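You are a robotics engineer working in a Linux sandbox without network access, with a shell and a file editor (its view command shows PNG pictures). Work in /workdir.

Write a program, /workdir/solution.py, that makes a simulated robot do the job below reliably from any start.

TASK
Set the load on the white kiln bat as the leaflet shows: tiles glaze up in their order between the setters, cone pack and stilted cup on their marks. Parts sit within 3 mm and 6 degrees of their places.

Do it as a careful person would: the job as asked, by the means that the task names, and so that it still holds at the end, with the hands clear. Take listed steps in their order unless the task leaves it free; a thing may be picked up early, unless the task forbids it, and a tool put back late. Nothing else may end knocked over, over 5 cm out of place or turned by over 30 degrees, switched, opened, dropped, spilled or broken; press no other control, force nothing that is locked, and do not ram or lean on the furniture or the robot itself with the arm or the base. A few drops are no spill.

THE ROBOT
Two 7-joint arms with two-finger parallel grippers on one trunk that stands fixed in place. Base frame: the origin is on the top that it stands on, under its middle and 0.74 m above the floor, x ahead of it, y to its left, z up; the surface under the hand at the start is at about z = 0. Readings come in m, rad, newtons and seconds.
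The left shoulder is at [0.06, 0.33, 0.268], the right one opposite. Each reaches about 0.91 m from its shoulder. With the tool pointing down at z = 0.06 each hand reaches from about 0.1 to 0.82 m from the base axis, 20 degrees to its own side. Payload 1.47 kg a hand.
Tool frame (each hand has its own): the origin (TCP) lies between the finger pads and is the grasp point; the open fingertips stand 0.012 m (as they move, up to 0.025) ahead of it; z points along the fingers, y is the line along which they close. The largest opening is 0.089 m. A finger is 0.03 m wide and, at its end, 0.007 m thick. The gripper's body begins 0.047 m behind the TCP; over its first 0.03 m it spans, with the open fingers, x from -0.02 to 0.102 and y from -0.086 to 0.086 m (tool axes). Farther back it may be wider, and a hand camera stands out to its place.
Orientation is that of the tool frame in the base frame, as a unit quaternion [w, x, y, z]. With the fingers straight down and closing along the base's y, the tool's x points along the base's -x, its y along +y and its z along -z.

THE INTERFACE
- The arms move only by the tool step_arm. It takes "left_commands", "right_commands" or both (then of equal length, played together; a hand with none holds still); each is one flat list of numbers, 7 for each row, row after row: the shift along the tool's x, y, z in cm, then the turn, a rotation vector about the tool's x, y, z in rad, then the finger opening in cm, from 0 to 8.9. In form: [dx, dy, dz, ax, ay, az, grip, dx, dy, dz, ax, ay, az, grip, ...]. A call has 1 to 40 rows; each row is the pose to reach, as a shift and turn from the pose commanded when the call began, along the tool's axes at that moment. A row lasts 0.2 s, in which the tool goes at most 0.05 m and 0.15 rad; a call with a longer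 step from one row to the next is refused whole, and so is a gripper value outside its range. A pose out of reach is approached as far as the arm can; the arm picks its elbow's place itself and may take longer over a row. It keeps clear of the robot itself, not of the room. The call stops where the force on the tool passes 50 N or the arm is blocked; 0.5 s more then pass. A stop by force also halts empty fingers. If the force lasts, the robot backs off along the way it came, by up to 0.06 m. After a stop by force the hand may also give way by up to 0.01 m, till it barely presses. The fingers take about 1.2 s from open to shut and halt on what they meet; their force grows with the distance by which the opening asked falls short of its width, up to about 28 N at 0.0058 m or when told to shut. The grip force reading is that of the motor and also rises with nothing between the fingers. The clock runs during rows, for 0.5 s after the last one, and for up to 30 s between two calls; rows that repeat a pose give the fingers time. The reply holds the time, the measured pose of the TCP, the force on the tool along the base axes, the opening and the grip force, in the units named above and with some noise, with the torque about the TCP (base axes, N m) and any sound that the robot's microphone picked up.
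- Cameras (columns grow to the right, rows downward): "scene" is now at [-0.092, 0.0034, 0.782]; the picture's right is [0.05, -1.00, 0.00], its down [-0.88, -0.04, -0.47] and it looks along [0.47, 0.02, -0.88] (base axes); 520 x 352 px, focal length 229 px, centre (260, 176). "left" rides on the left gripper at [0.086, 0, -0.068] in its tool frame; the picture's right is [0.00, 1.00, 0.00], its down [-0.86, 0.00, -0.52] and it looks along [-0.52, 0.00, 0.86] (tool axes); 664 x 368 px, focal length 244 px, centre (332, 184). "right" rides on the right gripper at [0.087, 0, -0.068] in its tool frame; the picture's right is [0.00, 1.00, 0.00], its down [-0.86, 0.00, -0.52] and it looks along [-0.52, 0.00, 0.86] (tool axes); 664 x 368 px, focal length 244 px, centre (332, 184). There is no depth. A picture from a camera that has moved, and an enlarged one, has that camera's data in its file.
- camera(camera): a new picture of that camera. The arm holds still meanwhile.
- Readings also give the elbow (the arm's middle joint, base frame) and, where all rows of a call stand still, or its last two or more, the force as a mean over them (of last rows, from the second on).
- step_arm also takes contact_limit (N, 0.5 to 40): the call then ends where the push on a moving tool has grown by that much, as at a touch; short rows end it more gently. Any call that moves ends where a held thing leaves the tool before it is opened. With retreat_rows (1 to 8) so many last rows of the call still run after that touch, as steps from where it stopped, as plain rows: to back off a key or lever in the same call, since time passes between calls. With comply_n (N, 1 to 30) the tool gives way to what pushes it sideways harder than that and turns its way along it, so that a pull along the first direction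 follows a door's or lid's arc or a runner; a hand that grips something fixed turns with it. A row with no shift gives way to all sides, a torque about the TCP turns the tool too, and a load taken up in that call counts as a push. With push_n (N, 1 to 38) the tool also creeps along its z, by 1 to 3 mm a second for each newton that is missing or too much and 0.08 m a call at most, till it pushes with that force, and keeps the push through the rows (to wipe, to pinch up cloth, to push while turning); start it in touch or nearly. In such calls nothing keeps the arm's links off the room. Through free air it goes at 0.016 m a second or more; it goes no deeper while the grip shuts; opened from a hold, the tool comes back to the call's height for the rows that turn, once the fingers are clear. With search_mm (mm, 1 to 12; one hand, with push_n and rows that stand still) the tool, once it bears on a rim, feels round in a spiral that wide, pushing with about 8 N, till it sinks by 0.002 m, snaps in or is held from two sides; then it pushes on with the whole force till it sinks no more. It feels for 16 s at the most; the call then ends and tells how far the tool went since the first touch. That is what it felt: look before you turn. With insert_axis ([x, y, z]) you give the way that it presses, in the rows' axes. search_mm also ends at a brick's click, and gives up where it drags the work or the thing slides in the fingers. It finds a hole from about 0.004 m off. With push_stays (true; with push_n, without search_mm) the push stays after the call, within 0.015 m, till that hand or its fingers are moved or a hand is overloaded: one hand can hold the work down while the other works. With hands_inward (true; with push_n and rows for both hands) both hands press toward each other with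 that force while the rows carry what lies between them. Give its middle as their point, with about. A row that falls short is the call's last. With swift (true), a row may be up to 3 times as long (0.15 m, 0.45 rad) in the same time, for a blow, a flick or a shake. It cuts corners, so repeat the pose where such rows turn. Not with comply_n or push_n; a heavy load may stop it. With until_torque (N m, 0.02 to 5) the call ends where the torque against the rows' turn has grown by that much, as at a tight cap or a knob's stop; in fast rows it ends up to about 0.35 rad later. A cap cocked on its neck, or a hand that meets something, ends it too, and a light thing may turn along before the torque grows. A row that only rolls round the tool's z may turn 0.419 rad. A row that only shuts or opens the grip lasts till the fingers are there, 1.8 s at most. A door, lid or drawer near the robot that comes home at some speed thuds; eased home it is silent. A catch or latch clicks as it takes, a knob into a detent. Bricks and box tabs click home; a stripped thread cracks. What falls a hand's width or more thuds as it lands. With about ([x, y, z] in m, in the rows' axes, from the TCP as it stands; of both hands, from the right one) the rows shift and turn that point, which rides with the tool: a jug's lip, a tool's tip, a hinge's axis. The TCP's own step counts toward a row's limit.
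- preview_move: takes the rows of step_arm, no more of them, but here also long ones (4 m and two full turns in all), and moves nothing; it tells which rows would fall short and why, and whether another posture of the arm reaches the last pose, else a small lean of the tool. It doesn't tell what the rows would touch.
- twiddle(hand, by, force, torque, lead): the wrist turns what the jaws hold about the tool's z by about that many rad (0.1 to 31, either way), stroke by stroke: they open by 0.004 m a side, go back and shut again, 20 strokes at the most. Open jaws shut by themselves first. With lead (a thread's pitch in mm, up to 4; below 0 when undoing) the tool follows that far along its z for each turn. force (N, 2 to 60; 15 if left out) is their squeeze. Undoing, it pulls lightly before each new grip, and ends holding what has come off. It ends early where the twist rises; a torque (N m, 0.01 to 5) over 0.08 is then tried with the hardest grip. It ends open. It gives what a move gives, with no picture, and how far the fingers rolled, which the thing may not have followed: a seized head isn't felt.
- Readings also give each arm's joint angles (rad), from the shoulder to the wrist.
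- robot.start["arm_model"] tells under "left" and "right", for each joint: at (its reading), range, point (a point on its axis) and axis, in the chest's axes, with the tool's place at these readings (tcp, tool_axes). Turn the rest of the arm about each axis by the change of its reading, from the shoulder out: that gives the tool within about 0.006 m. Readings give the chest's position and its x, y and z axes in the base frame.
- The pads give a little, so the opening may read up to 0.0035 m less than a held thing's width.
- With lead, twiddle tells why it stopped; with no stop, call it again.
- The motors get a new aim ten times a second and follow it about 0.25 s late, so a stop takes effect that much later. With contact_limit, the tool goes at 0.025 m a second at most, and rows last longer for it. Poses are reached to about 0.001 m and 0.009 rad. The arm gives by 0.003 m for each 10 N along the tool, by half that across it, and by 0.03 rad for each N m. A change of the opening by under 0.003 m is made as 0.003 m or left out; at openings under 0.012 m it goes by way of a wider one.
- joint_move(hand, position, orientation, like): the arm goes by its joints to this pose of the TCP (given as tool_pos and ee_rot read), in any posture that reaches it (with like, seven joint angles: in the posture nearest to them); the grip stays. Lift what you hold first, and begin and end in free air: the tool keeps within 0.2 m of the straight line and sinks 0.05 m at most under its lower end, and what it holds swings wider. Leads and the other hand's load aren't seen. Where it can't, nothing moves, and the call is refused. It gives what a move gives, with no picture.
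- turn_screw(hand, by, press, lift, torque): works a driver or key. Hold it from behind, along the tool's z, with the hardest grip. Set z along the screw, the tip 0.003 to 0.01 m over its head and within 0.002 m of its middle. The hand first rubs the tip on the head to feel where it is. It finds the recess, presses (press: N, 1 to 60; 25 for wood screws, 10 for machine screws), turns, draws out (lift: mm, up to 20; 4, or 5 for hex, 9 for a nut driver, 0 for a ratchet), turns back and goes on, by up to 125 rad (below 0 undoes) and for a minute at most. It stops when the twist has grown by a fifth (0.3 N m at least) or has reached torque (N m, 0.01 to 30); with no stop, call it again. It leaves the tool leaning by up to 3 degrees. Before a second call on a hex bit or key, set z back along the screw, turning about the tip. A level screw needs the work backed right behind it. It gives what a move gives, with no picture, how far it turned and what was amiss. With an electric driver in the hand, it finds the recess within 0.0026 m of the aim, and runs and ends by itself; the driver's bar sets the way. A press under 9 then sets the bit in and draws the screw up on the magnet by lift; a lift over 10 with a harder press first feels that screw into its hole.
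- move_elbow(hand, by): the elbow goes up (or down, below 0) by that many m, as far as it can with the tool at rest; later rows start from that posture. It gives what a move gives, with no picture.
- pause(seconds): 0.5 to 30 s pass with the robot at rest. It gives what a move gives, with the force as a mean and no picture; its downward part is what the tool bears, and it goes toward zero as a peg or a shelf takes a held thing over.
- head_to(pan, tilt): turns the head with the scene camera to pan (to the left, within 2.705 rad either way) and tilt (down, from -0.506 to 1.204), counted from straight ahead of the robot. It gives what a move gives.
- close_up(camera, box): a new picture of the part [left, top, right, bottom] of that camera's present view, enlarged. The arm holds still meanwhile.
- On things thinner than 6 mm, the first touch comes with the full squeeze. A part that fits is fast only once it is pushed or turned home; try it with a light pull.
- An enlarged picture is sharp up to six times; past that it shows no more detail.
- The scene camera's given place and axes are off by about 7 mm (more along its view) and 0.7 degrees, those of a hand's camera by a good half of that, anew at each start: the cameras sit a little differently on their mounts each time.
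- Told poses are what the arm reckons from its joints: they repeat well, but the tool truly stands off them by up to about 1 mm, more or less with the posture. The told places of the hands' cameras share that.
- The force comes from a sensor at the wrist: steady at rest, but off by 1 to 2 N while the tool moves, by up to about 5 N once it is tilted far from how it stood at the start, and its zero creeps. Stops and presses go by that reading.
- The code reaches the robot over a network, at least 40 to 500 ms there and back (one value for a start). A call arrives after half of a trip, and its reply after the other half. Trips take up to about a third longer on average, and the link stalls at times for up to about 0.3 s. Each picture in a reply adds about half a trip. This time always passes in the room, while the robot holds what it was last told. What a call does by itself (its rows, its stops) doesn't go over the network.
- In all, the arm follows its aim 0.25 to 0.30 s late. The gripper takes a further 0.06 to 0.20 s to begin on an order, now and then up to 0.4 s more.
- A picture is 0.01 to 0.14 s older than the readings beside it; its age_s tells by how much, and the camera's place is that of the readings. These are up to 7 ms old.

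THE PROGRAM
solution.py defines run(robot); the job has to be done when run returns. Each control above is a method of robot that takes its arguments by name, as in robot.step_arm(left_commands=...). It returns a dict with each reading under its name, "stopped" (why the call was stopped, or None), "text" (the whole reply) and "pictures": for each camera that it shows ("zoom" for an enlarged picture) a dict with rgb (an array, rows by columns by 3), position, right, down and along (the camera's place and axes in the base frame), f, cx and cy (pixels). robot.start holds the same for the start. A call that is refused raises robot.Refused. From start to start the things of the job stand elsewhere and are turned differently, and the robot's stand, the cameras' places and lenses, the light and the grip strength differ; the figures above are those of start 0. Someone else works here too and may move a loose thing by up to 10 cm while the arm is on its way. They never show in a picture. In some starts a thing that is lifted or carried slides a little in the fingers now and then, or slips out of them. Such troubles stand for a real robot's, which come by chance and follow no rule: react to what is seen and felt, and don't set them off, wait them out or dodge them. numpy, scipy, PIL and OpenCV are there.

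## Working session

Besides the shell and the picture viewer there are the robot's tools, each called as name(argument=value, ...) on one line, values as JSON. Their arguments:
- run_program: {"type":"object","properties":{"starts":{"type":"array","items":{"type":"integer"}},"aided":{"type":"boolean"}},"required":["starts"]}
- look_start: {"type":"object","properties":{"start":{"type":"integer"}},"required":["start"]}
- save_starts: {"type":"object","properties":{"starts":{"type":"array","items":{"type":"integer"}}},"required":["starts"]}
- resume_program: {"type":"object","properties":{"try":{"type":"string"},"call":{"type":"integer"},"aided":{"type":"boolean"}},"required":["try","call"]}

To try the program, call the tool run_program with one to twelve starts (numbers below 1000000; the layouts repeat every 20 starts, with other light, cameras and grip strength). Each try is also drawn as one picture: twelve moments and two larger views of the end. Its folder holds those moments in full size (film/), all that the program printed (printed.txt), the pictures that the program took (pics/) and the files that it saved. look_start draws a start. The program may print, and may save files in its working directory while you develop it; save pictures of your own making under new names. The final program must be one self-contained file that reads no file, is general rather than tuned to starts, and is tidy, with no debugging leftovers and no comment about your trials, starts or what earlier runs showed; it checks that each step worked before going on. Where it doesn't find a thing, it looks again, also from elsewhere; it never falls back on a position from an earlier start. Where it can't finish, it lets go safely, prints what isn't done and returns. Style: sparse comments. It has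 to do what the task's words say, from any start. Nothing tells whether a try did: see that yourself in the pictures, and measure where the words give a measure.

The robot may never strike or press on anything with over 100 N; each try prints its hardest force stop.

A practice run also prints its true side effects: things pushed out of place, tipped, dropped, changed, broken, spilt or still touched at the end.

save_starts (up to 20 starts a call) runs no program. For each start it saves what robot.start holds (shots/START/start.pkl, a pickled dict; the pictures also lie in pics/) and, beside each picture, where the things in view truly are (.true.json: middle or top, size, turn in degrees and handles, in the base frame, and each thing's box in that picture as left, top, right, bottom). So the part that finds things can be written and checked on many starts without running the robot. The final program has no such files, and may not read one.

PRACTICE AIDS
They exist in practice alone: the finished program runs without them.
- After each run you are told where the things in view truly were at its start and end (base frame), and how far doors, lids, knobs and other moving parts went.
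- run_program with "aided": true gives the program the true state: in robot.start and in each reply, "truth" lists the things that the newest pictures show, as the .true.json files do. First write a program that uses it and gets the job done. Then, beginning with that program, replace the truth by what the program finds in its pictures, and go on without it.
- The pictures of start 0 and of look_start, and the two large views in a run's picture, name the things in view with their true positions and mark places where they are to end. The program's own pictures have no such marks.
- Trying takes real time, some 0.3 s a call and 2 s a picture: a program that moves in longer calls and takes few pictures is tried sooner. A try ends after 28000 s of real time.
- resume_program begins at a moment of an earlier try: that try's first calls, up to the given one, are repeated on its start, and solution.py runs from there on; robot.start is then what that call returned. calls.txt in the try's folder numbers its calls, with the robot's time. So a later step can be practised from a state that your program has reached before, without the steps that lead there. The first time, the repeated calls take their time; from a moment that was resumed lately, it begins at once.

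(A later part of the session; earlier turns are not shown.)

```bash
cd /workdir && cat dev/p2_parts.py dev/p3_vision.py
```

```text
# ---------------------------------------------------------------- the things

BOARD_TOP = 12 * MM
RAIL_TOP = 20 * MM
BAT_TOP = 28 * MM
TIER = 36 * MM
STILT_HEIGHT = 15 * MM
STACK_X, CONES_AT, CUP_AT = -55, (68, 36), (68, -24)
POSTS = list(itertools.product((-45, 45), (-36, 36)))
GLAZES = ('blue', 'yellow', 'green', 'pink')

# How a tile can stand on a spot.
FACE_UP = np.eye(4)
ON_EDGE = frame((-6 * MM, 0, 25 * MM), rot((0, np.pi / 2, 0)))
FACE_DOWN = frame((0, 0, 12 * MM), rot((0, np.pi, 0)))

# log(red / green), log(blue / green)
NEUTRAL, WOOD, BISQUE = np.array([(0.10, -0.18), (0.17, -0.29), (0.24, -0.28)])
CHROMA = {'blue': (-0.28, 0.23), 'yellow': (0.24, -1.01), 'green': (-0.36, -0.53),
          'pink': (0.52, -0.04), 'teal': (-0.42, -0.14), 'red': (0.70, -0.40)}


class Outline:
    """A convex shape whose silhouette is an edge with more of `cue` inside it."""

    def __init__(self, points, cue, keep=None, main=True):
        self.points, self.cue, self.keep, self.main = points, cue, keep, main


Look = namedtuple('Look', 'outlines probes')


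class Part:
    """Origin under the middle, z up. Probes are (cue, points, wanted) for the coarse search."""

    def __init__(self, name, fold, height, outlines, probes, boxes, rest,
                 width=0.0, hold=(0, 0, 0), blinds=()):
        self.name, self.fold, self.height, self.rest = name, fold, height, rest
        self.outlines, self.probes, self.boxes, self.blinds = outlines, probes, boxes, list(blinds)
        self.width, self.hold = width, np.array(hold) * MM
        self.cloud = surface(boxes)
        self.radius = norm(self.cloud[:, :2], axis=1).max()
        self.corners = grid(*np.c_[self.cloud.min(0) / MM - 8, self.cloud.max(0) / MM + 8])
        self.underside = None

    def seen_from(self, direction):
        """The outlines and probes that show from this direction in the part's frame."""
        return self.underside if self.underside and direction[2] < -0.1 * norm(direction) else self

    def turns(self):
        n = self.fold or 24
        return [flat(0, 0, 0, 2 * np.pi * k / n) for k in range(n)]

    def turn(self, T):
        """The angle by which this pose turns the part, its symmetry aside."""
        return np.hypot(wrap(yaw_of(T), 2 * np.pi / self.fold) if self.fold else 0, tilt_of(T))


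def ribs(x, z):
    return [box(x + s * 26.5, x + s * 30.5, -20, 20, z, z + 3) for s in (-1, 1)]


def make_bat():
    holes = [(STACK_X + x, y) for x, y in POSTS]
    mark = grid((CONES_AT[0] - 32.4, CONES_AT[0] + 32.4), (CONES_AT[1] - 15, CONES_AT[1] + 15), (0.6,))
    outlines = [Outline(grid((-124.9, 124.9), (-68, 68), (-16, 0)), 'light', lambda P: P[:, 2] > -1e-5),
                Outline(ring(30.4, 0.6, *CUP_AT, n=48), 'line'), Outline(mark, 'line')]
    outlines += [Outline(ring(5.5, 0, *h), 'dark') for h in holes]
    outlines += [Outline(grid((STACK_X + s * 26.5, STACK_X + s * 30.7), (-20, 20), (0, 2.5)), 'any', main=False)
                 for s in (-1, 1)]
    inside = np.vstack([grid(range(-119, 120, 34), (-62, 62), (0,)), grid((-119, 119, 15), (-20, 20), (0,))])
    outside = np.vstack([grid(range(-119, 120, 34), (-78, 76), (0,)), grid((-134, 134), (-50, 0, 50), (0,))])
    marks = np.vstack([ring(30.8, 0, *CUP_AT, n=12), grid((45, 68, 91), (20.7, 51.3), (0,))])
    probes = [('white', inside, True), ('white', outside, False), ('trace', marks, True)]
    boxes = [box(-125, 125, -68, 68, -16, 0)] + ribs(STACK_X, 0)
    return Part('kiln bat', 1, 0.0, outlines, probes, boxes, (BAT_TOP,))


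def make_tile(glaze):
    def probes(cue, z):
        beside = np.vstack([grid((-31, 31), (-20, 0, 20), (z,)), grid((-20, 0, 20), (-31, 31), (z,))])
        return [(cue, grid((-20, 0, 20), (-20, 0, 20), (z,)), True), (cue, beside, False),
                (cue, ring(46, z, n=12), False)]

    tile = Part(glaze + ' tile', 4, 12 * MM, [Outline(slab(24.9, 24.9, 4.75, 12, 1.1), glaze)], probes(glaze, 12),
                [box(-25, 25, -25, 25, 0, 12)], (RAIL_TOP, BOARD_TOP), 50 * MM, (0, 0, 2))
    tile.underside = Look([Outline(slab(24.9, 24.9, 0, 4.75, 0.8), 'bisque'),
                           Outline(slab(24.9, 24.9, 0, 12, 1.1), 'any', lambda P: P[:, 2] > 10 * MM, False)],
                          probes('bisque', 0))
    return tile


def make_setter():
    outlines = [Outline(ring(5.5, 36, *p), 'dark') for p in POSTS]
    outlines += [Outline(np.vstack([ring(9.5, 36, *p), ring(9.5, 1, *p)]), 'any',
                         lambda P: (P[:, 2] > 35 * MM) & (abs(P[:, 1]) > 31 * MM), False) for p in POSTS]
    outlines += [Outline(slab(52, 24.9, 25, 36, 1.2), 'any', lambda P: abs(P[:, 0]) < 30 * MM, False),
                 Outline(slab(52.8, 27, 25, 36, 1.2), 'any', lambda P: abs(P[:, 1]) < 21 * MM, False)]
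    probes = [('spot', ring(1.5, 36, *p, n=3), True) for p in POSTS]
    plate = grid((-42, -15, 15, 42), (-15, 15), (36,))
    probes += [('tan', plate, True), ('spot', plate, False)]
    boxes = [box(-53, 53, -25, 25, 25, 36)] + ribs(0, 36)
    boxes += [box(x - 9.5, x + 9.5, y - 9.5, y + 9.5, 0, 36) for x, y in POSTS]
    boxes += [box(x - 4, x + 4, y - 4, y + 4, -6, 0) for x, y in POSTS]
    return Part('setter', 2, 39 * MM, outlines, probes, boxes, (BOARD_TOP + 6 * MM,), 50 * MM, (0, 0, 19))


def make_cones():
    outlines = [Outline(slab(27.8, 11, 0, 16, 3.5), 'red')]
    blinds = []
    for x in (-18, 0, 18):
        cone = np.vstack([ring(8, 16, x, n=3, phase=90 * DEG), ring(1.7, 58, x, n=3, phase=90 * DEG)])
        outlines.append(Outline(cone, 'any', main=False))
        blinds += [box(x - w, x + w, -0.6 * w, 1.15 * w, z, z + 10.5)
                   for z, w in ((16, 6.7), (26.5, 5.5), (37, 4.3), (47.5, 3.1))]
    rim = np.vstack([grid((-24, -9, 9, 24), (-8, 8), (14,))])
    around = np.vstack([grid((-20, 0, 20), (-20, 20), (8,)), grid((-37, 37), (0,), (8,))])
    return Part('cone pack', 1, 58 * MM, outlines, [('red', rim, True), ('red', around, False)],
                [box(-28, 28, -11, 11, 0, 16)] + blinds, (BOARD_TOP,), 22 * MM, (0, 0, 2.5), blinds)


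def make_stilt():
    outlines, probes, boxes = [], [], []
    for a in (90 * DEG, 210 * DEG, 330 * DEG):
        x, y = 17 * np.cos(a), 17 * np.sin(a)
        outlines.append(Outline(np.vstack([ring(3.35, 10, x, y), ring(1.25, 15, x, y)]), 'dark'))
        outlines.append(Outline(apply(flat(0, 0, 0, a), slab(12.8, 5.35, 0, 10, 1.5, 12.8)), 'any',
                                lambda P: (norm(P[:, :2], axis=1) > 13 * MM) & (P[:, 2] > 6 * MM), False))
        probes.append(('spot', ring(0.7, 12, x, y, n=3), True))
        boxes.append(box(0, 26, -5.5, 5.5, 0, 15, a))
    probes += [('tan', ring(5, 10, n=6), True), ('spot', ring(5, 10, n=6), False)]
    return Part('stilt', 3, STILT_HEIGHT, outlines, probes, boxes, (BOARD_TOP,), 41 * MM, (0, 5.5, 1.8))


def make_cup():
    wall = np.vstack([ring(r, z, n=48) for r, z in ((23.8, 0), (26.9, 13.3), (26.9, 47.3))])
    outlines = [Outline(wall, 'teal'), Outline(ring(23.4, 47.3, n=48), 'any', main=False)]
    probes = [('teal', ring(24.5, 48, n=12), True), ('teal', ring(36, 36, n=12), False)]
    boxes = [box(-25.5, 25.5, -10.5, 10.5, 0, 48, a * DEG) for a in (0, 45, 90, 135)]
    return Part('cup', 0, 48 * MM, outlines, probes, boxes, (BOARD_TOP,), 51 * MM, (0, 0, 26))


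BAT, SETTER, CONES, STILT, CUP = make_bat(), make_setter(), make_cones(), make_stilt(), make_cup()
TILES = {glaze: make_tile(glaze) for glaze in GLAZES}


def tip_reach(gap):
    """How far the fingertips stand ahead of the TCP at this opening."""
    return np.sqrt(0.055 ** 2 - (gap / 2 - 0.009) ** 2) - 0.030


def finger_boxes(gap):
    g, t = gap / 2 / MM, tip_reach(gap) / MM
    layers = ((15, 0, 6.5, 0, 8), (15, 0, 12, 8, 43), (15, 0, 20, 43, 52),
              (15, 0, 28, 52, 60), (15, 0, 38, 60, 68), (12, 0, 46, 68, 95))
    return [box(-w, w, s * (g + a), s * (g + b), t - high, t - low)
            for s in (-1, 1) for w, a, b, low, high in layers]


BODY = [box(-24, 32, -55, 55, -85, -45), box(-38, 38, -55, 55, -230, -85), box(-55, 55, -55, 55, -320, -230),
        box(-61, -38, -22, 22, -135, -88), box(32, 104, -24, 24, -130, -47)]


@functools.lru_cache(None)
def hand_cloud(gap):
    return np.vstack([surface(finger_boxes(gap), 8 * MM), surface(BODY, 12 * MM)])


# ---------------------------------------------------------------- vision

LEVEL = np.array([0.02, 0.02, 1e-5, 1e-5, 1e-5, 0.5])
ANY_HEIGHT = np.array([0.02, 0.02, 0.02, 1e-5, 1e-5, 0.5])
LOOSE = np.array([0.02, 0.02, 0.02, 0.1, 0.1, 0.5])
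GRIPPED = np.array([0.01, 0.001, 0.01, 0.003, 0.2, 0.02])
SAGGED = np.array([1e-5, 0.001, 0.01, 1e-5, 1e-5, 0.02])


def chroma(rgb):
    log = np.log(rgb + 3)
    return np.stack([log[..., 0] - log[..., 1], log[..., 2] - log[..., 1]], -1)


def brightness(rgb):
    return np.log(rgb.mean(-1) + 8)


def white_balance(pic):
    """Gains that take the colour cast out of a picture which mostly shows the wooden top."""
    rgb = np.asarray(pic['rgb'], np.float32)
    red, blue = WOOD - np.median(chroma(rgb)[rgb.mean(-1) > 40], axis=0)
    return np.exp(np.clip([red, 0, blue], -0.25, 0.25))


def likeness(rgb, colour):
    d = np.array(CHROMA[colour]) - NEUTRAL
    w = (chroma(rgb) - NEUTRAL) / (d @ d)
    along, across = w @ d, abs(w @ np.array([-d[1], d[0]]))
    return np.clip(np.minimum(along, 1) - 1.1 * across / np.maximum(along, 1), 0, 1)


def unglazed(rgb):
    return np.clip((0.2 - norm(chroma(rgb) - BISQUE, axis=-1)) / 0.07, 0, 1)


def sample(image, uv):
    uv = (uv - 0.5).astype(np.float32)
    return cv2.remap(image, uv[..., 0], uv[..., 1], cv2.INTER_LINEAR, borderMode=cv2.BORDER_REPLICATE)


class View:
    def __init__(self, pic, fix=np.eye(4), blinds=(), gains=1.0):
        axes = Rotation.from_matrix(np.column_stack([pic['right'], pic['down'], pic['along']]))
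        self.told = frame(pic['position'], axes.as_matrix())
        self.T = self.told @ fix
        self.rgb = cv2.GaussianBlur(np.float32(pic['rgb'] * gains), (0, 0), 0.8)
        self.f, self.centre = pic['f'], np.array([pic['cx'], pic['cy']])
        self.size = np.array(self.rgb.shape[1::-1])
        self.blinds = list(blinds)

    @property
    def eye(self):
        return self.T[:3, 3]

    def project(self, points):
        c = (points - self.eye) @ self.T[:3, :3]
        return self.centre + self.f * c[..., :2] / np.maximum(c[..., 2:], 1e-3)

    def on_plane(self, uv, z):
        ray = self.T[:3, :3] @ np.r_[(np.asarray(uv) - self.centre) / self.f, 1]
        return self.eye + ray * (z - self.eye[2]) / ray[2]

    def shows(self, uv, margin=2):
        return ((uv > margin) & (uv < self.size - margin)).all(-1)

    def pixel(self, T):
        """Size of a pixel at that pose, in m."""
        return max((T[:3, 3] - self.eye) @ self.T[:3, 2], 0.03) / self.f

    def plan(self, xs, ys, z):
        """The picture laid on the level plane at height z, and where it is valid."""
        points = np.stack(np.broadcast_arrays(xs[:, None], ys[None, :], z), -1)
        uv = self.project(points)
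        return sample(self.rgb, uv), self.shows(uv)


def disc(size):
    return cv2.getStructuringElement(cv2.MORPH_ELLIPSE, (int(size) | 1,) * 2)


def cue_map(rgb, valid, cue, cell):
    if cue in CHROMA:
        return np.clip(likeness(rgb, cue) * 1.6 - 0.2, 0, 1)
    light, ab = brightness(rgb), chroma(rgb)
    warmth = ab[..., 0] - ab[..., 1]
    if cue == 'tan':
        return np.clip((warmth - 0.40) / 0.1, 0, 1) * np.clip((1.0 - warmth) / 0.1, 0, 1)
    if cue == 'bisque':
        glow = light + ab @ (2.5, 0.8)
        glow = cv2.morphologyEx(glow, cv2.MORPH_TOPHAT, disc(75 * MM / cell)).clip(None, glow - np.median(glow))
        return np.clip(glow / 0.2 - 0.5, 0, 1) * unglazed(rgb)
    if cue == 'white':
        dim = np.percentile(light[valid], 75) - 0.45 if valid.any() else 0
        return np.clip((0.48 - warmth) / 0.1, 0, 1) * np.clip((light - dim) / 0.2, 0, 1)
    size, depth = (15 * MM, 0.6) if cue == 'spot' else (6 * MM, 0.12)
    dip = np.clip(cv2.morphologyEx(light, cv2.MORPH_BLACKHAT, disc(size / cell)) / depth, 0, 1)
    return dip if cue == 'spot' else cv2.dilate(dip, np.ones((3, 3)))


def score_maps(views, part, stances, area, cell, slack=0):
    """For each stance, how well the pictures show the part when it is shifted over the area (x0, x1, y0, y1)."""
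    pad = int((np.hypot(part.radius, part.height / 2) + 0.025) / cell)
    nx, ny = int((area[1] - area[0]) / cell), int((area[3] - area[2]) / cell)
    xs, ys = area[0] + np.arange(-pad, nx + pad) * cell, area[2] + np.arange(-pad, ny + pad) * cell

    @functools.lru_cache(None)
    def layer(cue, wanted, level):
        total = count = 0
        for view in views:
            rgb, valid = view.plan(xs, ys, level * cell)
            value = cue_map(rgb, valid, cue, cell)
            if slack and cue == 'spot' and wanted:
                value = cv2.GaussianBlur(cv2.dilate(value, disc(2 * slack / cell)), (0, 0), 1)
            total, count = total + valid * (value if wanted else 1 - value), count + valid
        return np.float32(np.where(count, total / np.maximum(count, 1), 0.3))

    for T in stances:
        score = 1
        for cue, points, wanted in part.seen_from(T[2, :3]).probes:
            cells = np.rint(apply(T, points) / cell).astype(int) + (pad, pad, 0)
            score *= 0.1 + 0.9 / len(cells) * sum(layer(cue, wanted, k)[i:i + nx, j:j + ny] for i, j, k in cells)
        yield score


def search(views, part, z, area, count):
    """Rough level poses of the part at height z within the area, with their scores."""
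    cell = 2 * MM if part is BAT else 1.5 * MM
    span = 2 * np.pi / (2 if part is CONES else part.fold) if part.fold else 1e-3
    yaws = np.arange(0, span, min(2.2 * cell / part.radius, 8 * DEG))
    top = top_yaw = np.float32(0)
    for yaw, score in zip(yaws, score_maps(views, part, [flat(0, 0, z, yaw) for yaw in yaws], area, cell)):
        top, top_yaw = np.maximum(top, score), np.where(score > top, yaw, top_yaw)
    poses = []
    for _ in range(count):
        i, j = np.unravel_index(top.argmax(), top.shape)
        if top[i, j] < 0.12:
            break
        poses.append((flat(area[0] + i * cell, area[2] + j * cell, z, top_yaw[i, j]), top[i, j]))
        cv2.circle(top, (int(j), int(i)), int(0.015 / cell), 0, -1)
    return poses


def search_tumbled(views, part, area, steepest, flattest):
    """Rough poses of a part that lies tilted between these angles, the likeliest first."""
    cell, step = 2 * MM, np.clip(10 * MM / part.radius, 10 * DEG, 15 * DEG)
    span = 2 * np.pi / (part.fold or 100)
    stances = []
    for tilt in np.arange(steepest, flattest, -step):
        for side in np.arange(0, span, np.pi / (8 if part is SETTER else 4)):
            R = rot((tilt * np.cos(side), tilt * np.sin(side), 0))
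            P = part.cloud @ R.T
            lying = frame((*-P[:, :2].mean(0), -P[:, 2].min()), R)
            stances += [flat(0, 0, z, yaw) @ lying
                        for z in (BOARD_TOP, BAT_TOP) for yaw in np.arange(0, 2 * np.pi, step / 1.5)]
    found = []
    for T, score in zip(stances, score_maps(views, part, stances, area, cell, part.radius / 16)):
        i, j = np.unravel_index(score.argmax(), score.shape)
        found.append((frame((area[0] + i * cell, area[2] + j * cell, 0)) @ T, score[i, j]))
    return [T for T, score in sorted(found, key=lambda pair: -pair[1]) if score > 0.12]


def silhouette(view, outline, T, spacing):
    """Model points along the outline's silhouette, with their outward normals in the picture."""
    uv = view.project(apply(T, outline.points))
    hull = cv2.convexHull(uv.astype(np.float32), returnPoints=False).ravel()
    after = np.roll(hull, -1)
    side = uv[after] - uv[hull]
    length = norm(side, axis=1) + 1e-9
    ends = np.cumsum(length)
    n = int(np.clip(ends[-1] / spacing, 10, 160))
    at = (np.arange(n) + 0.5) * ends[-1] / n
    k = np.searchsorted(ends, at)
    back = ((ends[k] - at) / length[k])[:, None]
    P = outline.points[hull[k]] * back + outline.points[after[k]] * (1 - back)
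    normals = side[k, ::-1] * (1, -1) / length[k, None]
    normals *= np.sign(((uv[hull[k]] - uv[hull].mean(0)) * normals).sum(1))[:, None]
    keep = outline.keep(P) if outline.keep else slice(None)
    return P[keep], normals[keep]


def find_edges(view, uv, normals, cue, reach, line_width):
    """Offset (px) of the best edge along each normal, and how sure it is (0 to 1)."""
    steps = np.arange(-int(reach) - 8, int(reach) + 9)
    at = uv[:, None] + normals[:, None] * steps[None, :, None]
    sideways = normals[:, None, ::-1] * (1, -1)
    rgb = sum(sample(view.rgb, at + k * sideways) for k in (-1, 0, 1)) / 3

    def shifted(a, k):
        return np.roll(a, -k, axis=1)

    def drop(a):
        return (shifted(a, -2) + shifted(a, -3) - shifted(a, 2) - shifted(a, 3)) / 2

    light = brightness(rgb)
    sharp = norm(shifted(rgb, 1) - shifted(rgb, -1), axis=-1)
    if cue == 'line':
        k = int(np.clip(line_width / 2 + 2, 2, 6))
        sure = (np.minimum(shifted(light, k), shifted(light, -k)) - light) / 0.15
        sharp = -cv2.GaussianBlur(rgb.mean(-1), (0, 1), max(line_width / 3, 0.3))
    elif cue in CHROMA:
        sure = drop(likeness(rgb, cue)) / 0.45
    elif cue == 'bisque':
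        contrast = np.maximum(drop(np.log(rgb[..., 0] + 8)) / 0.2, norm(drop(chroma(rgb)), axis=-1) / 0.12)
        sure = contrast * unglazed(shifted(rgb, -3))
    elif cue == 'any':
        sure = np.minimum(norm(drop(np.log(rgb + 8)), axis=-1), 2 * sharp / (rgb.mean(-1) + 8)) / 0.3
    else:
        sure = drop(light) / (0.25 if cue == 'light' else -0.4)
    peak = (sharp >= shifted(sharp, 1)) & (sharp > shifted(sharp, -1)) & (abs(steps) <= reach)
    merit = np.where(peak, np.clip(sure, 0, 1.3) * np.exp(-0.8 * (steps / reach) ** 2), 0)
    rows, k = np.arange(len(uv)), np.clip(merit.argmax(1), 1, len(steps) - 2)
    a, b, c = sharp[rows, k - 1], sharp[rows, k], sharp[rows, k + 1]
    offset = steps[k] + np.clip(0.5 * (a - c) / np.minimum(a - 2 * b + c, -1e-6), -1, 1)
    return offset, np.where(merit[rows, k] > 0.1, np.clip(sure[rows, k], 0, 1), 0)


def match(view, part, T, reach, blinds, main_only):
    found = []
    pixel = view.pixel(T)
    for outline in part.seen_from(apply(inv(T), view.eye)).outlines:
        if main_only and not outline.main:
            continue
        P, normals = silhouette(view, outline, T, max(3, 1.2 * MM / pixel))
        X = apply(T, P)
        uv = view.project(X)
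        own = posed(T, part.blinds) if outline.main else []
        ok = view.shows(uv, 4) & ~hidden(view.eye, X, view.blinds + list(blinds) + own)
        if ok.any():
            offset, sure = find_edges(view, uv[ok], normals[ok], outline.cue, reach, 1.2 * MM / pixel)
            edge = uv[ok] + normals[ok] * offset[:, None]
            found.append((P[ok], normals[ok], edge, sure, np.full(ok.sum(), outline.main)))
    return [np.concatenate(column) for column in zip(*found)]


def fit(view, part, T, give=LEVEL, reach=5 * MM, blinds=(), more_views=()):
    """Pulls the pose onto the picture's edges; gives it with the share of edges that agree."""
    start, pixel = T, view.pixel(T)
    stiffness = 1 / np.asarray(give) ** 2
    if not part.fold:
        stiffness = np.r_[stiffness[:5], 1e10]
    tight = max(0.45 * MM / pixel, 1.4 if more_views else 1.0)
    for stage in (1, 1, 0.6, 0.35, 0.2, 0, 0):
        span = max(stage * reach / pixel, 2 * tight)
        found = [(v, match(v, part, T, span, blinds, stage > 0.5)) for v in (view, *more_views)]
        found = [(v, *columns) for v, columns in found if columns]
        if sum(len(P) for _, P, *_ in found) < 12:
            return T, 0.0
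        sure, main = (np.concatenate([columns[k] for columns in found]) for k in (4, 5))

        def misfit(pose):
            return np.concatenate([((v.project(apply(pose, P)) - edge) * normals).sum(1)
                                   for v, P, normals, edge, _, _ in found])

        for soft in (span / 2, span / 3, span / 4):
            r = misfit(T)
            J = np.stack([(misfit(T @ twist(e * 1e-6)) - r) / 1e-6 for e in np.eye(6)], 1)
            w = sure * np.where(main, 1, 0.5) / (1 + (r / soft) ** 2) ** 2 / (2 * tight) ** 2
            H = J.T @ (J * w[:, None]) + np.diag(stiffness)
            T = T @ twist(-np.linalg.solve(H, J.T @ (w * r) + stiffness * untwist(inv(start) @ T)))
    agree = (abs(misfit(T)) < tight) * np.clip(2 * sure, 0, 1)
    if main.sum() < 12:
        return T, 0.0
    return T, 0.75 * agree[main].mean() + 0.25 * agree.mean()


def best(fits):
    return max(fits, key=lambda found: found[1])


def either_way(part, T):
    return [T, T @ flat(0, 0, 0, np.pi)] if part is CONES else [T]


def detect(view, part, area, heights, give=LEVEL, blinds=(), count=3):
    """Poses at which the picture shows the part, each with its sureness, the surest first."""
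    found = []
    for z in heights:
        for rough, score in search([view], part, z, area, count):
            if score > 0.4:
                T, quality = best(fit(view, part, T, give, blinds=blinds) for T in either_way(part, rough))
                found.append((T, quality * min(score / 0.7, 1)))
    return sorted(found, key=lambda pair: -pair[1])


def triangulate(views, part, rough, blinds, is_free):
    """The pose near one of the rough ones that fits all the pictures best, and its sureness."""
    def refine(T):
        return fit(views[0], part, T, LOOSE, 8 * MM, blinds, views[1:])

    def is_new(T):
        return all(norm(T[:3, 3] - G[:3, 3]) > 10 * MM or part.turn(inv(G) @ T) > 20 * DEG for G in guesses)

    guesses = []
    for T in rough[:600]:
        if len(guesses) < 30 and is_new(T) and is_free(T):
            guesses.append(T)
    fits = sorted(map(refine, guesses), key=lambda pair: -pair[1])
    flips = [np.eye(4)]
    if part in (CONES, CUP):
        flips.append(frame((0, 0, (16 if part is CONES else 48) * MM), rot((np.pi, 0, 0))))
    fits = [refine(guess) for T, _ in fits[:4] for flip in flips for guess in either_way(part, T @ flip)]
    return best([(None, 0)] + [(T, sure) for T, sure in fits if is_free(T)])


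def settle(views, part, guesses, heights, blinds):
    """The pose lying level at one of the heights, unless a free pose fits clearly better."""
    fits = []
    for guess in guesses:
        free, agreed = fit(views[0], part, guess, LOOSE, 5 * MM, blinds, views[1:])
        likely = [z for z in heights if min(tilt_of(guess), tilt_of(free)) < 15 * DEG
                  and (abs(z - free[2, 3]) < 10 * MM or abs(z - guess[2, 3]) < MM)]
        fits += [fit(views[0], part, levelled(free, z), LEVEL, 5 * MM, blinds, views[1:]) for z in likely]
        if tilt_of(free) > 2.5 * DEG or all(abs(z - free[2, 3]) > 2 * MM for z in likely):
            fits.append((free, agreed - 0.08))
    return best(fits)


def near(T, reach):
    return T[0, 3] - reach, T[0, 3] + reach, T[1, 3] - reach, T[1, 3] + reach


# ---------------------------------------------------------------- the leaflet

LEAN = 30 * DEG
# The tile drawn in steps 2, 4, 6 and 8, from the middle of the sheet's lower edge.
PANELS = np.array([(up * np.sin(LEAN), left, up * np.cos(LEAN))
                   for left, up in ((81, 227), (-79, 227), (161, 140), (1, 140))]) * MM
LEAFLET = [box(z * np.tan(LEAN) - 3, 195, -212, 212, z, z + 19) for z in range(0, 266, 19)]


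def read_leaflet(view):
    """The glazes in the order of the steps and the leaflet's pose, or None."""
    blobs = {}
    for glaze in GLAZES:
        _, _, stats, centres = cv2.connectedComponentsWithStats((likeness(view.rgb, glaze) > 0.45).astype(np.uint8))
        sizes = [n * view.pixel(frame(view.on_plane(uv, PANELS[0, 2]))) ** 2 for n, uv in zip(stats[:, 4], centres)]
        blobs[glaze] = [centres[i] + 0.5 for i in np.argsort(sizes)[::-1] if 150e-6 < sizes[i] < 1000e-6][:4]
    drawn = PANELS[:, :2] @ (1, 1j)
    least, reading = 12 * MM, None
    for order in itertools.permutations(GLAZES):
        for uvs in itertools.product(*(blobs[glaze] for glaze in order)):
            seen = np.array([view.on_plane(uv, z)[:2] @ (1, 1j) for uv, z in zip(uvs, PANELS[:, 2])])
            yaw = np.angle(np.vdot(drawn - drawn.mean(), seen - seen.mean()))
            foot = seen - drawn * np.exp(1j * yaw)
            misfit = abs(foot - foot.mean()).max()
            if misfit < least and abs(yaw) < 70 * DEG:
                least, reading = misfit, (order, flat(foot.mean().real, foot.mean().imag, 0, yaw))
    return reading
```

```bash
cd /workdir && cat dev/p4_arm.py
```

```text
# ---------------------------------------------------------------- the robot

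POINT_DOWN = frame(R=np.diag([1.0, -1.0, -1.0]))
OPEN = 0.089
WRIST = 2.85
UPRIGHT = [-0.7, -0.35, 0.0, 2.1, 0.0, 1.4, -1.6]
SHORT = 'out of reach'


def hand_pose(x, y, z, heading, lean=0.0):
    """Fingers down; heading is the side that the hand's camera is on."""
    return flat(x, y, z, heading) @ POINT_DOWN @ frame(R=rot((0, lean, 0)))


def eased(rows):
    """Shares of the way after each row, with a soft start and stop."""
    n = int(np.ceil(rows))
    way = np.cumsum([0.3, 0.7] + [1] * (n - 2) + [0.7, 0.3] if n > 1 else [0.5, 0.5])
    return way / way[-1]


def line(A, B, step, turn=0.08):
    v = untwist(inv(A) @ B)
    if norm(v) < 1e-4:
        return []
    return [A @ twist(v * t) for t in eased(max(norm(v[:3]) / step, norm(v[3:]) / turn))]


class Camera:
    def __init__(self, robot, name):
        self.robot, self.name = robot, name
        self.pic = robot.start['pictures'][name]
        self.fix, self.gains = np.eye(4), white_balance(self.pic)

    def blinds(self):
        return []

    def whole(self):
        self.pic = self.robot.camera(camera=self.name)['pictures'][self.name]
        return View(self.pic, self.fix, self.blinds(), self.gains)

    def expected(self):
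        return View(self.pic, self.fix)

    def around(self, points):
        """An enlarged picture that holds these points."""
        full = self.expected()
        uv = np.clip(full.project(points), 0, full.size)
        low, high = uv.min(0), uv.max(0)
        half = np.clip(((high - low) / full.size).max(), 1 / 5, 1) * full.size / 2
        if half[0] > 0.45 * full.size[0]:
            return self.whole()
        middle = np.clip((low + high) / 2, half, full.size - half)
        corners = [int(round(c)) for c in np.r_[middle - half, middle + half]]
        reply = self.robot.close_up(camera=self.name, box=corners)
        return View(reply['pictures']['zoom'], self.fix, self.blinds(), self.gains)


class Arm(Camera):
    def __init__(self, robot, name):
        super().__init__(robot, name)
        self.reading = robot.start
        self.side = 1 if name == 'left' else -1
        self.shoulder = (np.array(robot.start['arm_model'][name]['point'][0])
                         + robot.start['chest position'])[:2]
        self.opening = self.gap
        self.mount = inv(self.pose) @ View(self.pic).told
        self.parked = self.cramped = False

    def read(self, key):
        return np.array(self.reading[f'{self.name}_{key}'])

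    @property
    def pose(self):
        return frame(self.read('tool_pos'), Rotation.from_quat(np.roll(self.read('ee_rot'), -1)).as_matrix())

    @property
    def gap(self):
        return float(self.read('finger_gap'))

    def pose_in(self, view):
        return view.told @ inv(self.mount)

    def blinds(self):
        return posed(self.pose, finger_boxes(self.gap) + BODY[:1])

    def expected(self):
        view = View(self.pic)
        view.T = self.pose @ self.mount @ self.fix
        return view

    def polar(self, T):
        """Distance and bearing from the shoulder, and the wrist's turn from its middle."""
        d = T[:2, 3] - self.shoulder
        bearing = np.arctan2(d[1], d[0])
        return np.array([norm(d), bearing, wrap(yaw_of(T) - bearing)])

    def around_shoulder(self, start, goal, step, turn=0.11):
        """Poses from start to goal on an arc; the wrist never passes its end stop."""
        a, b = self.polar(start), self.polar(goal)
        if abs(a[2]) > WRIST + 0.05:
            joint = self.side * self.read('joint angles')[6]
            a[2] = joint + wrap(a[2] - joint)
        lean_a, lean_b = (rot((0, 0, -yaw_of(T))) @ T[:3, :3] for T in (start, goal))
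        lean, d, rise = rotvec(lean_b @ lean_a.T), b - a, goal[2, 3] - start[2, 3]
        length = norm([d[0], max(a[0], b[0]) * d[1], rise])
        poses = []
        for t in eased(max(length / step, (abs(d[1] + d[2]) + norm(lean)) / turn)):
            r, bearing, wrist = a + d * t
            x, y = self.shoulder + r * np.array([np.cos(bearing), np.sin(bearing)])
            poses.append(frame((x, y, start[2, 3] + rise * t), rot((0, 0, bearing + wrist)) @ rot(lean * t) @ lean_a))
        return poses

    def sweep(self, start, goal, step):
        """Poses from start to goal; close to its own foot the hand only moves straight in and out."""
        def outside(T):
            r, bearing, _ = self.polar(T)
            return frame(max(0.22 - r, 0) * np.array([np.cos(bearing), np.sin(bearing), 0])) @ T

        a, b = (start, goal) if alike(start, goal, 0.05, 0.3) else (outside(start), outside(goal))
        return line(start, a, step) + self.around_shoulder(a, b, step) + line(b, goal, step)

    def commands(self, poses):
        steps = [untwist(inv(self.pose) @ T) for T in poses]
        rows = [np.r_[v[:3] * 100, v[3:], min(self.opening, OPEN) * 100] for v in steps]
        return {self.name + '_commands': np.round(rows, 5).ravel().tolist()}

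    def legs_in_reach(self, legs):
        """How many of these lists of poses the arm could follow, one after the other."""
        share = 40 // len(legs)
        poses = [leg[round(i)] for leg in legs for i in np.linspace(0, len(leg) - 1, share + 1)[1:]]
        short = re.search(r'fall short\D*(\d+)', self.robot.preview_move(**self.commands(poses))['text'])
        return (int(short[1]) - 1) // share if short else len(legs)

    def play(self, poses, **options):
        """Runs through the poses; gives why the arm stopped, or None."""
        while poses:
            turned = [i for i, T in enumerate(poses) if i and norm(rotvec(inv(self.pose) @ T)) > 2.8]
            count = min(turned + [len(poses), 40])
            self.reading = self.robot.step_arm(**self.commands(poses[:count]), **options)
            self.parked = False
            if self.reading['stopped']:
                return self.reading['stopped']
            if not alike(self.pose, poses[count - 1], 10 * MM, 0.06):
                self.cramped = True
                return SHORT
            poses = poses[count:]
        return None

    def raise_elbow(self):
        if self.read('elbow')[2] < 0.4:
            self.reading = self.robot.move_elbow(hand=self.name, by=0.25)

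    def move(self, goal, step=0.02, **options):
        return self.play(line(self.pose, goal, step) + [goal], **options)

    def jaws(self, opening):
        self.opening = opening
        return self.play([self.pose] * 2)

    def rise(self, height):
        return self.move(lifted(self.pose, height), 0.012)

    def unwind(self):
        """Goes by the joints to an upright posture over the parking place."""
        self.rise(max(0.36 - self.pose[2, 3], 0))
        T = lifted(self.parking(), 0.04)
        quaternion = np.roll(Rotation.from_matrix(T[:3, :3]).as_quat(), 1)
        self.reading = self.robot.joint_move(hand=self.name, position=T[:3, 3].tolist(),
                                             orientation=quaternion.tolist(), like=UPRIGHT)
        self.cramped = False

    def parking(self):
        x, y = self.shoulder + 0.38 * np.array([np.cos(0.7), self.side * np.sin(0.7)])
        return hand_pose(x, y, 0.32, self.side * -0.9)


def camera_seat(shots):
    """The camera's true seat, the bat's pose and the worst misfit, from (view, bat pose) pairs."""
    in_camera = [(view.told, inv(view.T) @ T) for view, T in shots]

    def misfit(v):
        fix, bat = twist(v[:6]), flat(*v[6:])
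        rows = [untwist(inv(bat) @ told @ fix @ C) / ([0.6 * MM] * 3 + [0.25 * DEG] * 2 + [0.15 * DEG])
                for told, C in in_camera]
        prior = v[:6] / ([5 * MM] * 3 + [0.6 * DEG] * 3)
        return np.concatenate(rows + [prior, [(v[8] - BAT_TOP) / (0.7 * MM)]])

    T = shots[0][1]
    result = least_squares(misfit, np.r_[np.zeros(6), T[:3, 3], yaw_of(T)], loss='soft_l1', x_scale=1e-3)
    return twist(result.x[:6]), flat(*result.x[6:]), abs(result.fun).max()
```

```bash
cd /workdir && sed -n 1,400p dev/p5_job.py
```

```text
# ---------------------------------------------------------------- the job

HOVER = 35 * MM
SURE = 0.5
ASLANT = 4 * DEG
TOLERANCE = 1.8 * MM, 3.5 * DEG
LAST_TOLERANCE = 2.6 * MM, 5 * DEG

# One end of a transfer: the part's pose, its symmetric turn there, and how the hand stands at it.
Station = namedtuple('Station', 'pose turn tool opening cost')
Plan = namedtuple('Plan', 'cost arm grasp pick put')


class Mishap(Exception):
    """Something went wrong that another attempt may put right."""


class Stuck(Exception):
    """The job cannot go on."""


class Thing:
    def __init__(self, part, pose):
        self.part, self.pose = part, pose
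        self.seat = None  # its pose on the bat, once it is set

    @property
    def boxes(self):
        return posed(self.pose, self.part.boxes)

    @property
    def corners(self):
        return apply(self.pose, self.part.corners)

    @property
    def bounds(self):
        upright = levelled(self.pose)
        P = apply(inv(upright) @ self.pose, self.part.cloud) / MM
        return posed(upright, [box(*np.c_[P.min(0), P.max(0)].ravel())])[0]


class Grasp:
    """The tool's pose in the part's frame, and how the part can slide between the pads."""

    def __init__(self, part, side, heading, lean, shift, lift):
        endwise = abs(np.sin(heading)) > 0.5
        axes = [1, 0, 2, 4, 3, 5] if endwise else slice(None)
        self.width = np.ptp(part.cloud[:, 0]) if endwise else part.width
        self.slide, self.sag = GRIPPED[axes], SAGGED[axes]
        tip = hand_pose(shift + 16 * MM * np.sin(lean), 0, lift + 15 * MM * abs(np.sin(lean)), 0, lean)
        self.pose = side @ flat(*part.hold, heading) @ tip @ frame((0, 0, -tip_reach(self.width)))
        self.cost = abs(shift) / (4 * MM) + lift / MM + endwise


class Load:
    """A thing in a hand. The grip is the tool's measured pose in the thing's frame."""

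    def __init__(self, thing, plan):
        self.thing, self.part, self.origin = thing, thing.part, thing.pose
        self.arm, self.grasp = plan.arm, plan.grasp
        self.grip, self.bias = plan.grasp.pose, np.eye(4)

    @property
    def pose(self):
        return self.arm.pose @ inv(self.grip)


class Step:
    def __init__(self, part, x, y, z):
        self.part, self.place = part, flat(x * MM, y * MM, z)
        self.thing, self.misses, self.searches = None, 0, 0

    @property
    def done(self):
        return self.thing is not None and self.thing.seat is not None

    def error(self, seat):
        """Distance and angle by which this pose on the bat misses the place."""
        off = inv(self.place) @ seat
        return norm(off[:3, 3]), self.part.turn(off)

    def accepts(self, seat):
        return np.less(self.error(seat), LAST_TOLERANCE if self.done or self.misses > 1 else TOLERANCE).all()


def steps_for(order):
    steps = []
    for tier, glaze in enumerate(order):
        if tier:
            steps.append(Step(SETTER, STACK_X, 0, (tier - 1) * TIER))
        steps.append(Step(TILES[glaze], STACK_X, 0, tier * TIER))
    return steps + [Step(CONES, *CONES_AT, 0), Step(STILT, *CUP_AT, 0), Step(CUP, *CUP_AT, STILT_HEIGHT)]


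@functools.lru_cache(None)
def grasps(part, wide=False):
    """The usual grasps, or the wide choice for a part that has fallen over or is hemmed in."""
    steepest = 0 if part is STILT else 1.05 if wide else 0.45 if part is SETTER else 0.25
    leans = [lean for lean in (0, 0.25, -0.25, 0.45, -0.45, 0.75, -0.75, 1.05, -1.05) if abs(lean) <= steepest]
    headings = (0, 180, 90, -90) if wide and part is CONES else (0, 180) if part.fold % 2 else (0,)
    shifts = (0, 8, -8) if wide and part not in (STILT, CUP) else (0,)
    sides = (FACE_UP, FACE_DOWN) if wide and part.underside else (FACE_UP,)
    choice = [Grasp(part, side, heading * DEG, lean, shift * MM, lift * MM) for side, heading, lean, shift, lift
              in itertools.product(sides, headings, leans, shifts, (0, 3.5) if wide else (0,))]
    return [g for g in choice if clearance(apply(g.pose, hand_cloud(g.width + 9 * MM)), part.boxes) > MM]


def standoff(part):
    return max(0.06, part.height + 0.015)


def strain(arm, T):
    """How awkward this pose is for the arm."""
    r = arm.polar(T @ frame((0, 0, -0.27)))[0]
    wrist = abs(arm.polar(T)[2])
    if not 0.16 < r < 0.70 or wrist > WRIST:
        return np.inf
    return (max(0.25 - r, 0) / 0.025) ** 2 + (max(r - 0.55, 0) / 0.08) ** 2 + (max(wrist - 2.0, 0) / 0.5) ** 2


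class Job:
    def __init__(self, robot):
        self.robot = robot
        self.scene = Camera(robot, 'scene')
        self.arms = [Arm(robot, 'left'), Arm(robot, 'right')]
        self.bat = self.leaflet = self.load = None
        self.things, self.steps = [], []
        self.vacated = []  # places on the board from which parts were taken
        self.setbacks = []  # (arm, tool pose, cost) of what did not work in this step
        self.last_seen = {}  # of the parts that went missing
        self.doubtful = False  # what is set has to be looked over

    # ------------------------------------------------------------ what is known

    def others(self, thing=None):
        return [t for t in self.things + [self.bat] if t not in (thing, None)]

    def blinds(self, thing):
        """What may hide the thing."""
        return [b for t in self.others(thing) if t is not self.bat and apart(t.pose, thing.pose) < 0.25
                for b in t.boxes]

    def leaflet_boxes(self):
        return [] if self.leaflet is None else posed(self.leaflet, LEAFLET)

    def loose(self, part=None):
        return [t for t in self.things if t.seat is None and part in (None, t.part)]

    def missing(self):
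        wanted = [step.part for step in self.steps]
        for thing in self.things:
            wanted.remove(thing.part)
        return wanted

    def heights(self, part):
        """Where the part's origin may lie: on its usual supports, on the bat, on the table or the stack."""
        pins = part.rest[-1] - BOARD_TOP
        tops = [t.pose[2, 3] + TIER for t in self.things if t.part is SETTER and t.seat is not None]
        return list(part.rest) + [z + pins for z in [BAT_TOP, 0] + sorted(tops)[-1:]]

    def move_bat(self, T):
        self.bat.pose = T
        for thing in self.things:
            if thing.seat is not None:
                thing.pose = T @ thing.seat

    def is_free(self, part, T, but=None):
        """No known thing stands where this one is thought to be."""
        if clearance(apply(T, part.cloud[::7]), self.leaflet_boxes()) < 0:
            return False
        rivals = [t for t in self.others(but) if t.part is part or {t.part, part} == {SETTER, STILT}]
        return all(apart(T, t.pose) > 0.3 * (part.radius + t.part.radius) or T[2, 3] - t.pose[2, 3] > 0.03
                   for t in rivals)

    def is_astray(self, thing):
        """It leans, or lies against something that is set."""
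        boxes = [b for t in self.things if t.seat is not None for b in t.boxes]
        return tilt_of(thing.pose) > ASLANT or clearance(apply(thing.pose, thing.part.cloud), boxes) < 5 * MM

    def forget(self, thing):
        self.things.remove(thing)
        self.last_seen[thing.part] = thing.pose
        self.doubtful = True
        for step in self.steps:
            if step.thing is thing:
                step.thing = None

    # ------------------------------------------------------------ moving about

    def route(self, arm, start, goal, load=None):
        """Poses from start to goal over everything; a load is kept as low as is safe."""
        cloud = hand_cloud(load.grasp.width if load else round(max(arm.opening, arm.gap), 2))[::2]
        margin, step = (9 * MM + load.part.height / 4, 0.016) if load else (25 * MM, 0.03)
        boxes = [t.bounds for t in self.others(load and load.thing)]
        boxes += self.leaflet_boxes() + [box(-2000, 2000, -2000, 2000, 0, RAIL_TOP / MM)]
        path = arm.sweep(start, goal, step)
        if load:
            cloud = np.vstack([cloud, apply(inv(load.grip), load.part.cloud)])
            path = [lifted(T, min(start[2, 3], goal[2, 3]) - T[2, 3]) for T in path[:-1]] + [goal]
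        z = np.array([start[2, 3]] + [T[2, 3] + rise_needed(apply(T, cloud), boxes, margin) for T in path])
        z = np.maximum(z, np.maximum(np.r_[z[1:], 0], np.r_[0, z[:-1]]))
        z = np.minimum(np.maximum.accumulate(z), np.maximum.accumulate(z[::-1])[::-1])
        z = (z - 0.018 * abs(np.subtract.outer(*[np.arange(len(z))] * 2))).max(1)
        path = [lifted(T, height - T[2, 3]) for T, height in zip([start] + path, z)]
        return line(start, path[0], step) + path[1:] + line(path[-1], goal, step) + [goal]

    def travel(self, arm, goal, roughly=False):
        load = self.load if self.load and self.load.arm is arm else None
        stopped = arm.play(self.route(arm, arm.pose, goal, load))
        self.check_load()
        if stopped and not (roughly and stopped == SHORT):
            self.setbacks.append((arm, goal, 10))
            self.expect(arm, stopped)

    def check_load(self):
        if self.load and self.load.arm.gap < self.load.grasp.width - 5 * MM:
            lost, self.load = self.load, None
            lost.thing.pose = lost.pose
            self.forget(lost.thing)
            raise Mishap(f'the {lost.part.name} slipped out of the fingers')

    def expect(self, arm, stopped):
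        """Raises if the load has gone or the move was cut short."""
        self.check_load()
        if stopped:
            raise Mishap(f'the {arm.name} arm stopped ({stopped})')

    def park(self, arm):
        if not arm.parked:
            if not arm.cramped:
                self.travel(arm, arm.parking(), roughly=True)
            if arm.cramped:
                arm.unwind()
            arm.raise_elbow()
            arm.parked = True

    def use(self, arm):
        for other in self.arms:
            if other is not arm:
                self.park(other)

    def view_over(self, T, height, turns=(-1.6, 0, 1.6, -2.4, 2.4)):
        """The arm that has brought its camera over the place, at one of these turns of the wrist, or None."""
        def cost(option):
            rise = rise_needed(apply(option[1], hand_cloud(OPEN)), self.leaflet_boxes(), 0.03)
            return strain(*option) + 3 * option[0].parked + 100 * rise

        arm, pose = min(((arm, hand_pose(*T[:2, 3], height, arm.polar(T)[1] + turn) @ frame((0.01, 0, 0)))
                         for arm in self.arms for turn in turns), key=cost)
        if cost((arm, pose)) > 20:
            return None
        self.use(arm)
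        arm.opening = OPEN
        self.travel(arm, pose, roughly=True)
        return arm

    # ------------------------------------------------------------ looking

    def find_bat_and_leaflet(self):
        for head in (None, (0, 0.95), (0.4, 1.05), (-0.4, 1.05)):
            if head:
                self.robot.head_to(pan=head[0], tilt=head[1])
            for rough, _ in search([self.scene.whole()], BAT, BAT_TOP, (0.1, 0.65, -0.55, 0.55), 3):
                if not self.bat:
                    view = self.scene.around(rough[:3, 3] + grid((-170, 170), (-170, 170), (0,)))
                    for T, sure in detect(view, BAT, near(rough, 0.06), BAT.rest, ANY_HEIGHT)[:1]:
                        if sure > SURE:
                            self.bat = Thing(BAT, levelled(T, BAT_TOP))
            for aside in (0, 0.25, -0.25) if self.bat else ():
                zone = self.bat.pose[:3, 3] + (0, aside, 0) + grid((180, 480), (-300, 300), (0, 220))
                order, self.leaflet = read_leaflet(self.scene.around(zone)) or (None, None)
                if order:
                    return order
        raise Stuck('the leaflet could not be read' if self.bat else 'the kiln bat was not found')

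    def sight_bat(self, view, give=LEVEL):
        """The bat's pose as this picture shows it, or None."""
        blinds = self.blinds(self.bat)
        T, quality = fit(view, BAT, self.bat.pose, give, 8 * MM, blinds)
        if quality < 0.7:
            T, quality = best([(T, quality)] + detect(view, BAT, near(T, 0.13), BAT.rest, give, blinds))
        return T if quality > SURE else None

    def calibrate(self, arm):
        """Finds how the hand's camera truly sits, from four views of the bat."""
        self.use(arm)
        shots = []
        for wrist, height, lean in ((1.9, 0.17, 0), (0, 0.2, 0.35), (0, 0.15, 0), (-1.9, 0.16, 0)):
            over = hand_pose(*self.bat.pose[:2, 3], height, arm.polar(self.bat.pose)[1] - arm.side * wrist)
            self.travel(arm, over @ frame((0.1 * lean - 0.035, 0, 0), rot((0, lean, 0))), roughly=True)
            view = arm.around(self.bat.corners) if shots else arm.whole()
            T = self.sight_bat(view, LOOSE)
            if T is not None:
                shots.append((view, T))
                self.move_bat(levelled(T, BAT_TOP))
        fix, bat, misfit = camera_seat(shots) if len(shots) == 4 else (None, None, np.inf)
        if misfit > 5:
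            raise Mishap('the views of the bat do not agree')
        arm.fix = fix
        self.move_bat(levelled(bat, BAT_TOP))
        return True

    def align_scene(self):
        """Corrects the head camera's given place by the bat, which the hands have measured."""
        view = self.scene.around(self.bat.corners)
        for seen, sure in detect(view, BAT, near(self.bat.pose, 0.03), BAT.rest, ANY_HEIGHT)[:1]:
            if sure > SURE and alike(seen, self.bat.pose, 0.04, 3 * DEG):
                shift = self.bat.pose @ inv(seen)
                self.scene.fix = inv(view.told) @ shift @ view.T
                self.leaflet = levelled(shift @ self.leaflet, 0)

    def outlooks(self):
        """Groups of (picture, area) of the work top, first from the head, then from the hands."""
        middle = self.bat.pose[:3, 3]
        self.clear_hands()
        windows = [frame(middle + (0.05, aside, 0)) for aside in (-0.27, 0, 0.27)]
        yield [(self.scene.around(apply(W, grid((-200, 200), (-200, 200), (0,)))), near(W, 0.22)) for W in windows]
        for ahead, aside in itertools.product((0.03, 0.14, -0.05), (0.2, -0.2, 0)):
            spot = frame(middle + (ahead, aside, 0))
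            arm = self.view_over(spot, 0.24)
            if arm:
                yield [(arm.whole(), near(spot, 0.24))]

    def survey(self):
        """Looks for the parts until all are found or there is nowhere left to look."""
        self.clear_hands()
        self.align_scene()
        for group in self.outlooks():
            for part in dict.fromkeys(self.missing()):
                found = [pair for view, area in group for pair in detect(view, part, area, part.rest, count=4)]
                for T, sure in sorted(found, key=lambda pair: -pair[1]):
                    if sure > SURE and part in self.missing() and self.is_free(part, T):
                        self.things.append(Thing(part, T))
            if not self.missing():
                break
        return True

    def retrace(self, part, spot):
        """Looks round the spot from three sides for a part that may lie anyhow; tells whether it is there."""
        height = max([0.17] + [t.corners[:, 2].max() + 0.06 for t in self.things])
        arms = (self.view_over(spot, height, turns) for turns in ((-1.9, -1.3), (0, 0.5, -0.5), (1.9, 1.3)))
        views = [arm.whole() for arm in arms if arm]
        if not views:
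            return False
        area, is_free = near(spot, 0.15), functools.partial(self.is_free, part)
        blinds = [b for t in self.things for b in t.boxes]
        rough = [T for z in self.heights(part) for T, _ in search(views, part, z, area, 3)]
        T, sure = triangulate(views, part, rough, blinds, is_free)
        for tilts in [(90 * DEG, 5 * DEG)] + [(180 * DEG, 125 * DEG)] * bool(part.underside):
            if sure < 0.85:
                rough = search_tumbled(views, part, area, *tilts)
                T, sure = best([(T, sure), triangulate(views, part, rough, blinds, is_free)])
        if sure > 0.73:
            self.things.append(Thing(part, settle(views, part, either_way(part, T), self.heights(part), blinds)[0]))
        return sure > 0.73

    def find_again(self, part, spot):
        """Looks where the part was last seen, then wherever something like it shows."""
        if spot is not None and self.retrace(part, spot):
            return
        for group in self.outlooks():
            hints = [(T, score) for view, area in group for T, score in search([view], part, BAT_TOP, area, 4)
                     if self.is_free(part, T)]
            if hints and self.retrace(part, best(hints)[0]):
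                return

    def refresh(self, view, things):
        """Follows those of the things that the picture shows elsewhere."""
        for thing in things:
            part, was = thing.part, thing.pose
            if not view.shows(view.project(was[:3, 3]), 10) or view.pixel(was) > 1.5 * MM or tilt_of(was) > ASLANT:
                continue
            blinds = self.blinds(thing)
            T, quality = fit(view, part, was, reach=8 * MM, blinds=blinds)
            if quality < 0.7:
                moved = [(P, sure) for P, sure in detect(view, part, near(was, 0.13), part.rest, blinds=blinds)
                         if self.is_free(part, P, thing) and (apart(P, was) > 0.02 or part.turn(inv(P) @ was) > 0.1)]
                T, quality = best([(T, quality)] + moved)
            if quality > 0.65 and not alike(T, was, 2 * MM, 3 * DEG):
                thing.pose = T

    def measure(self, arm, thing):
        """Looks closely at the thing from where the hand is; forgets it if it is not there."""
        part, views, blinds = thing.part, [arm.around(thing.corners)], self.blinds(thing)
        heights = self.heights(part) + ([thing.pose[2, 3]] if apart(thing.pose, self.bat.pose) < 0.1 else [])
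        guesses = either_way(part, thing.pose) if thing.seat is None else [thing.pose]
        T, quality = settle(views, part, guesses, heights, blinds)
        if quality < 0.7:
            for rough, _ in detect(views[0], part, near(thing.pose, 0.03), [thing.pose[2, 3]], blinds=blinds)[:1]:
                T, quality = best([(T, quality), settle(views, part, [rough], heights, blinds)])
        if quality < SURE:
            self.forget(thing)
            raise Mishap(f'the {part.name} is not where it was')
        thing.pose = T

    # ------------------------------------------------------------ planning

    def stations(self, thing, poses, grasp):
        """The ways in which this grasp leaves the hand room, with the thing at any of the poses."""
        found = []
```

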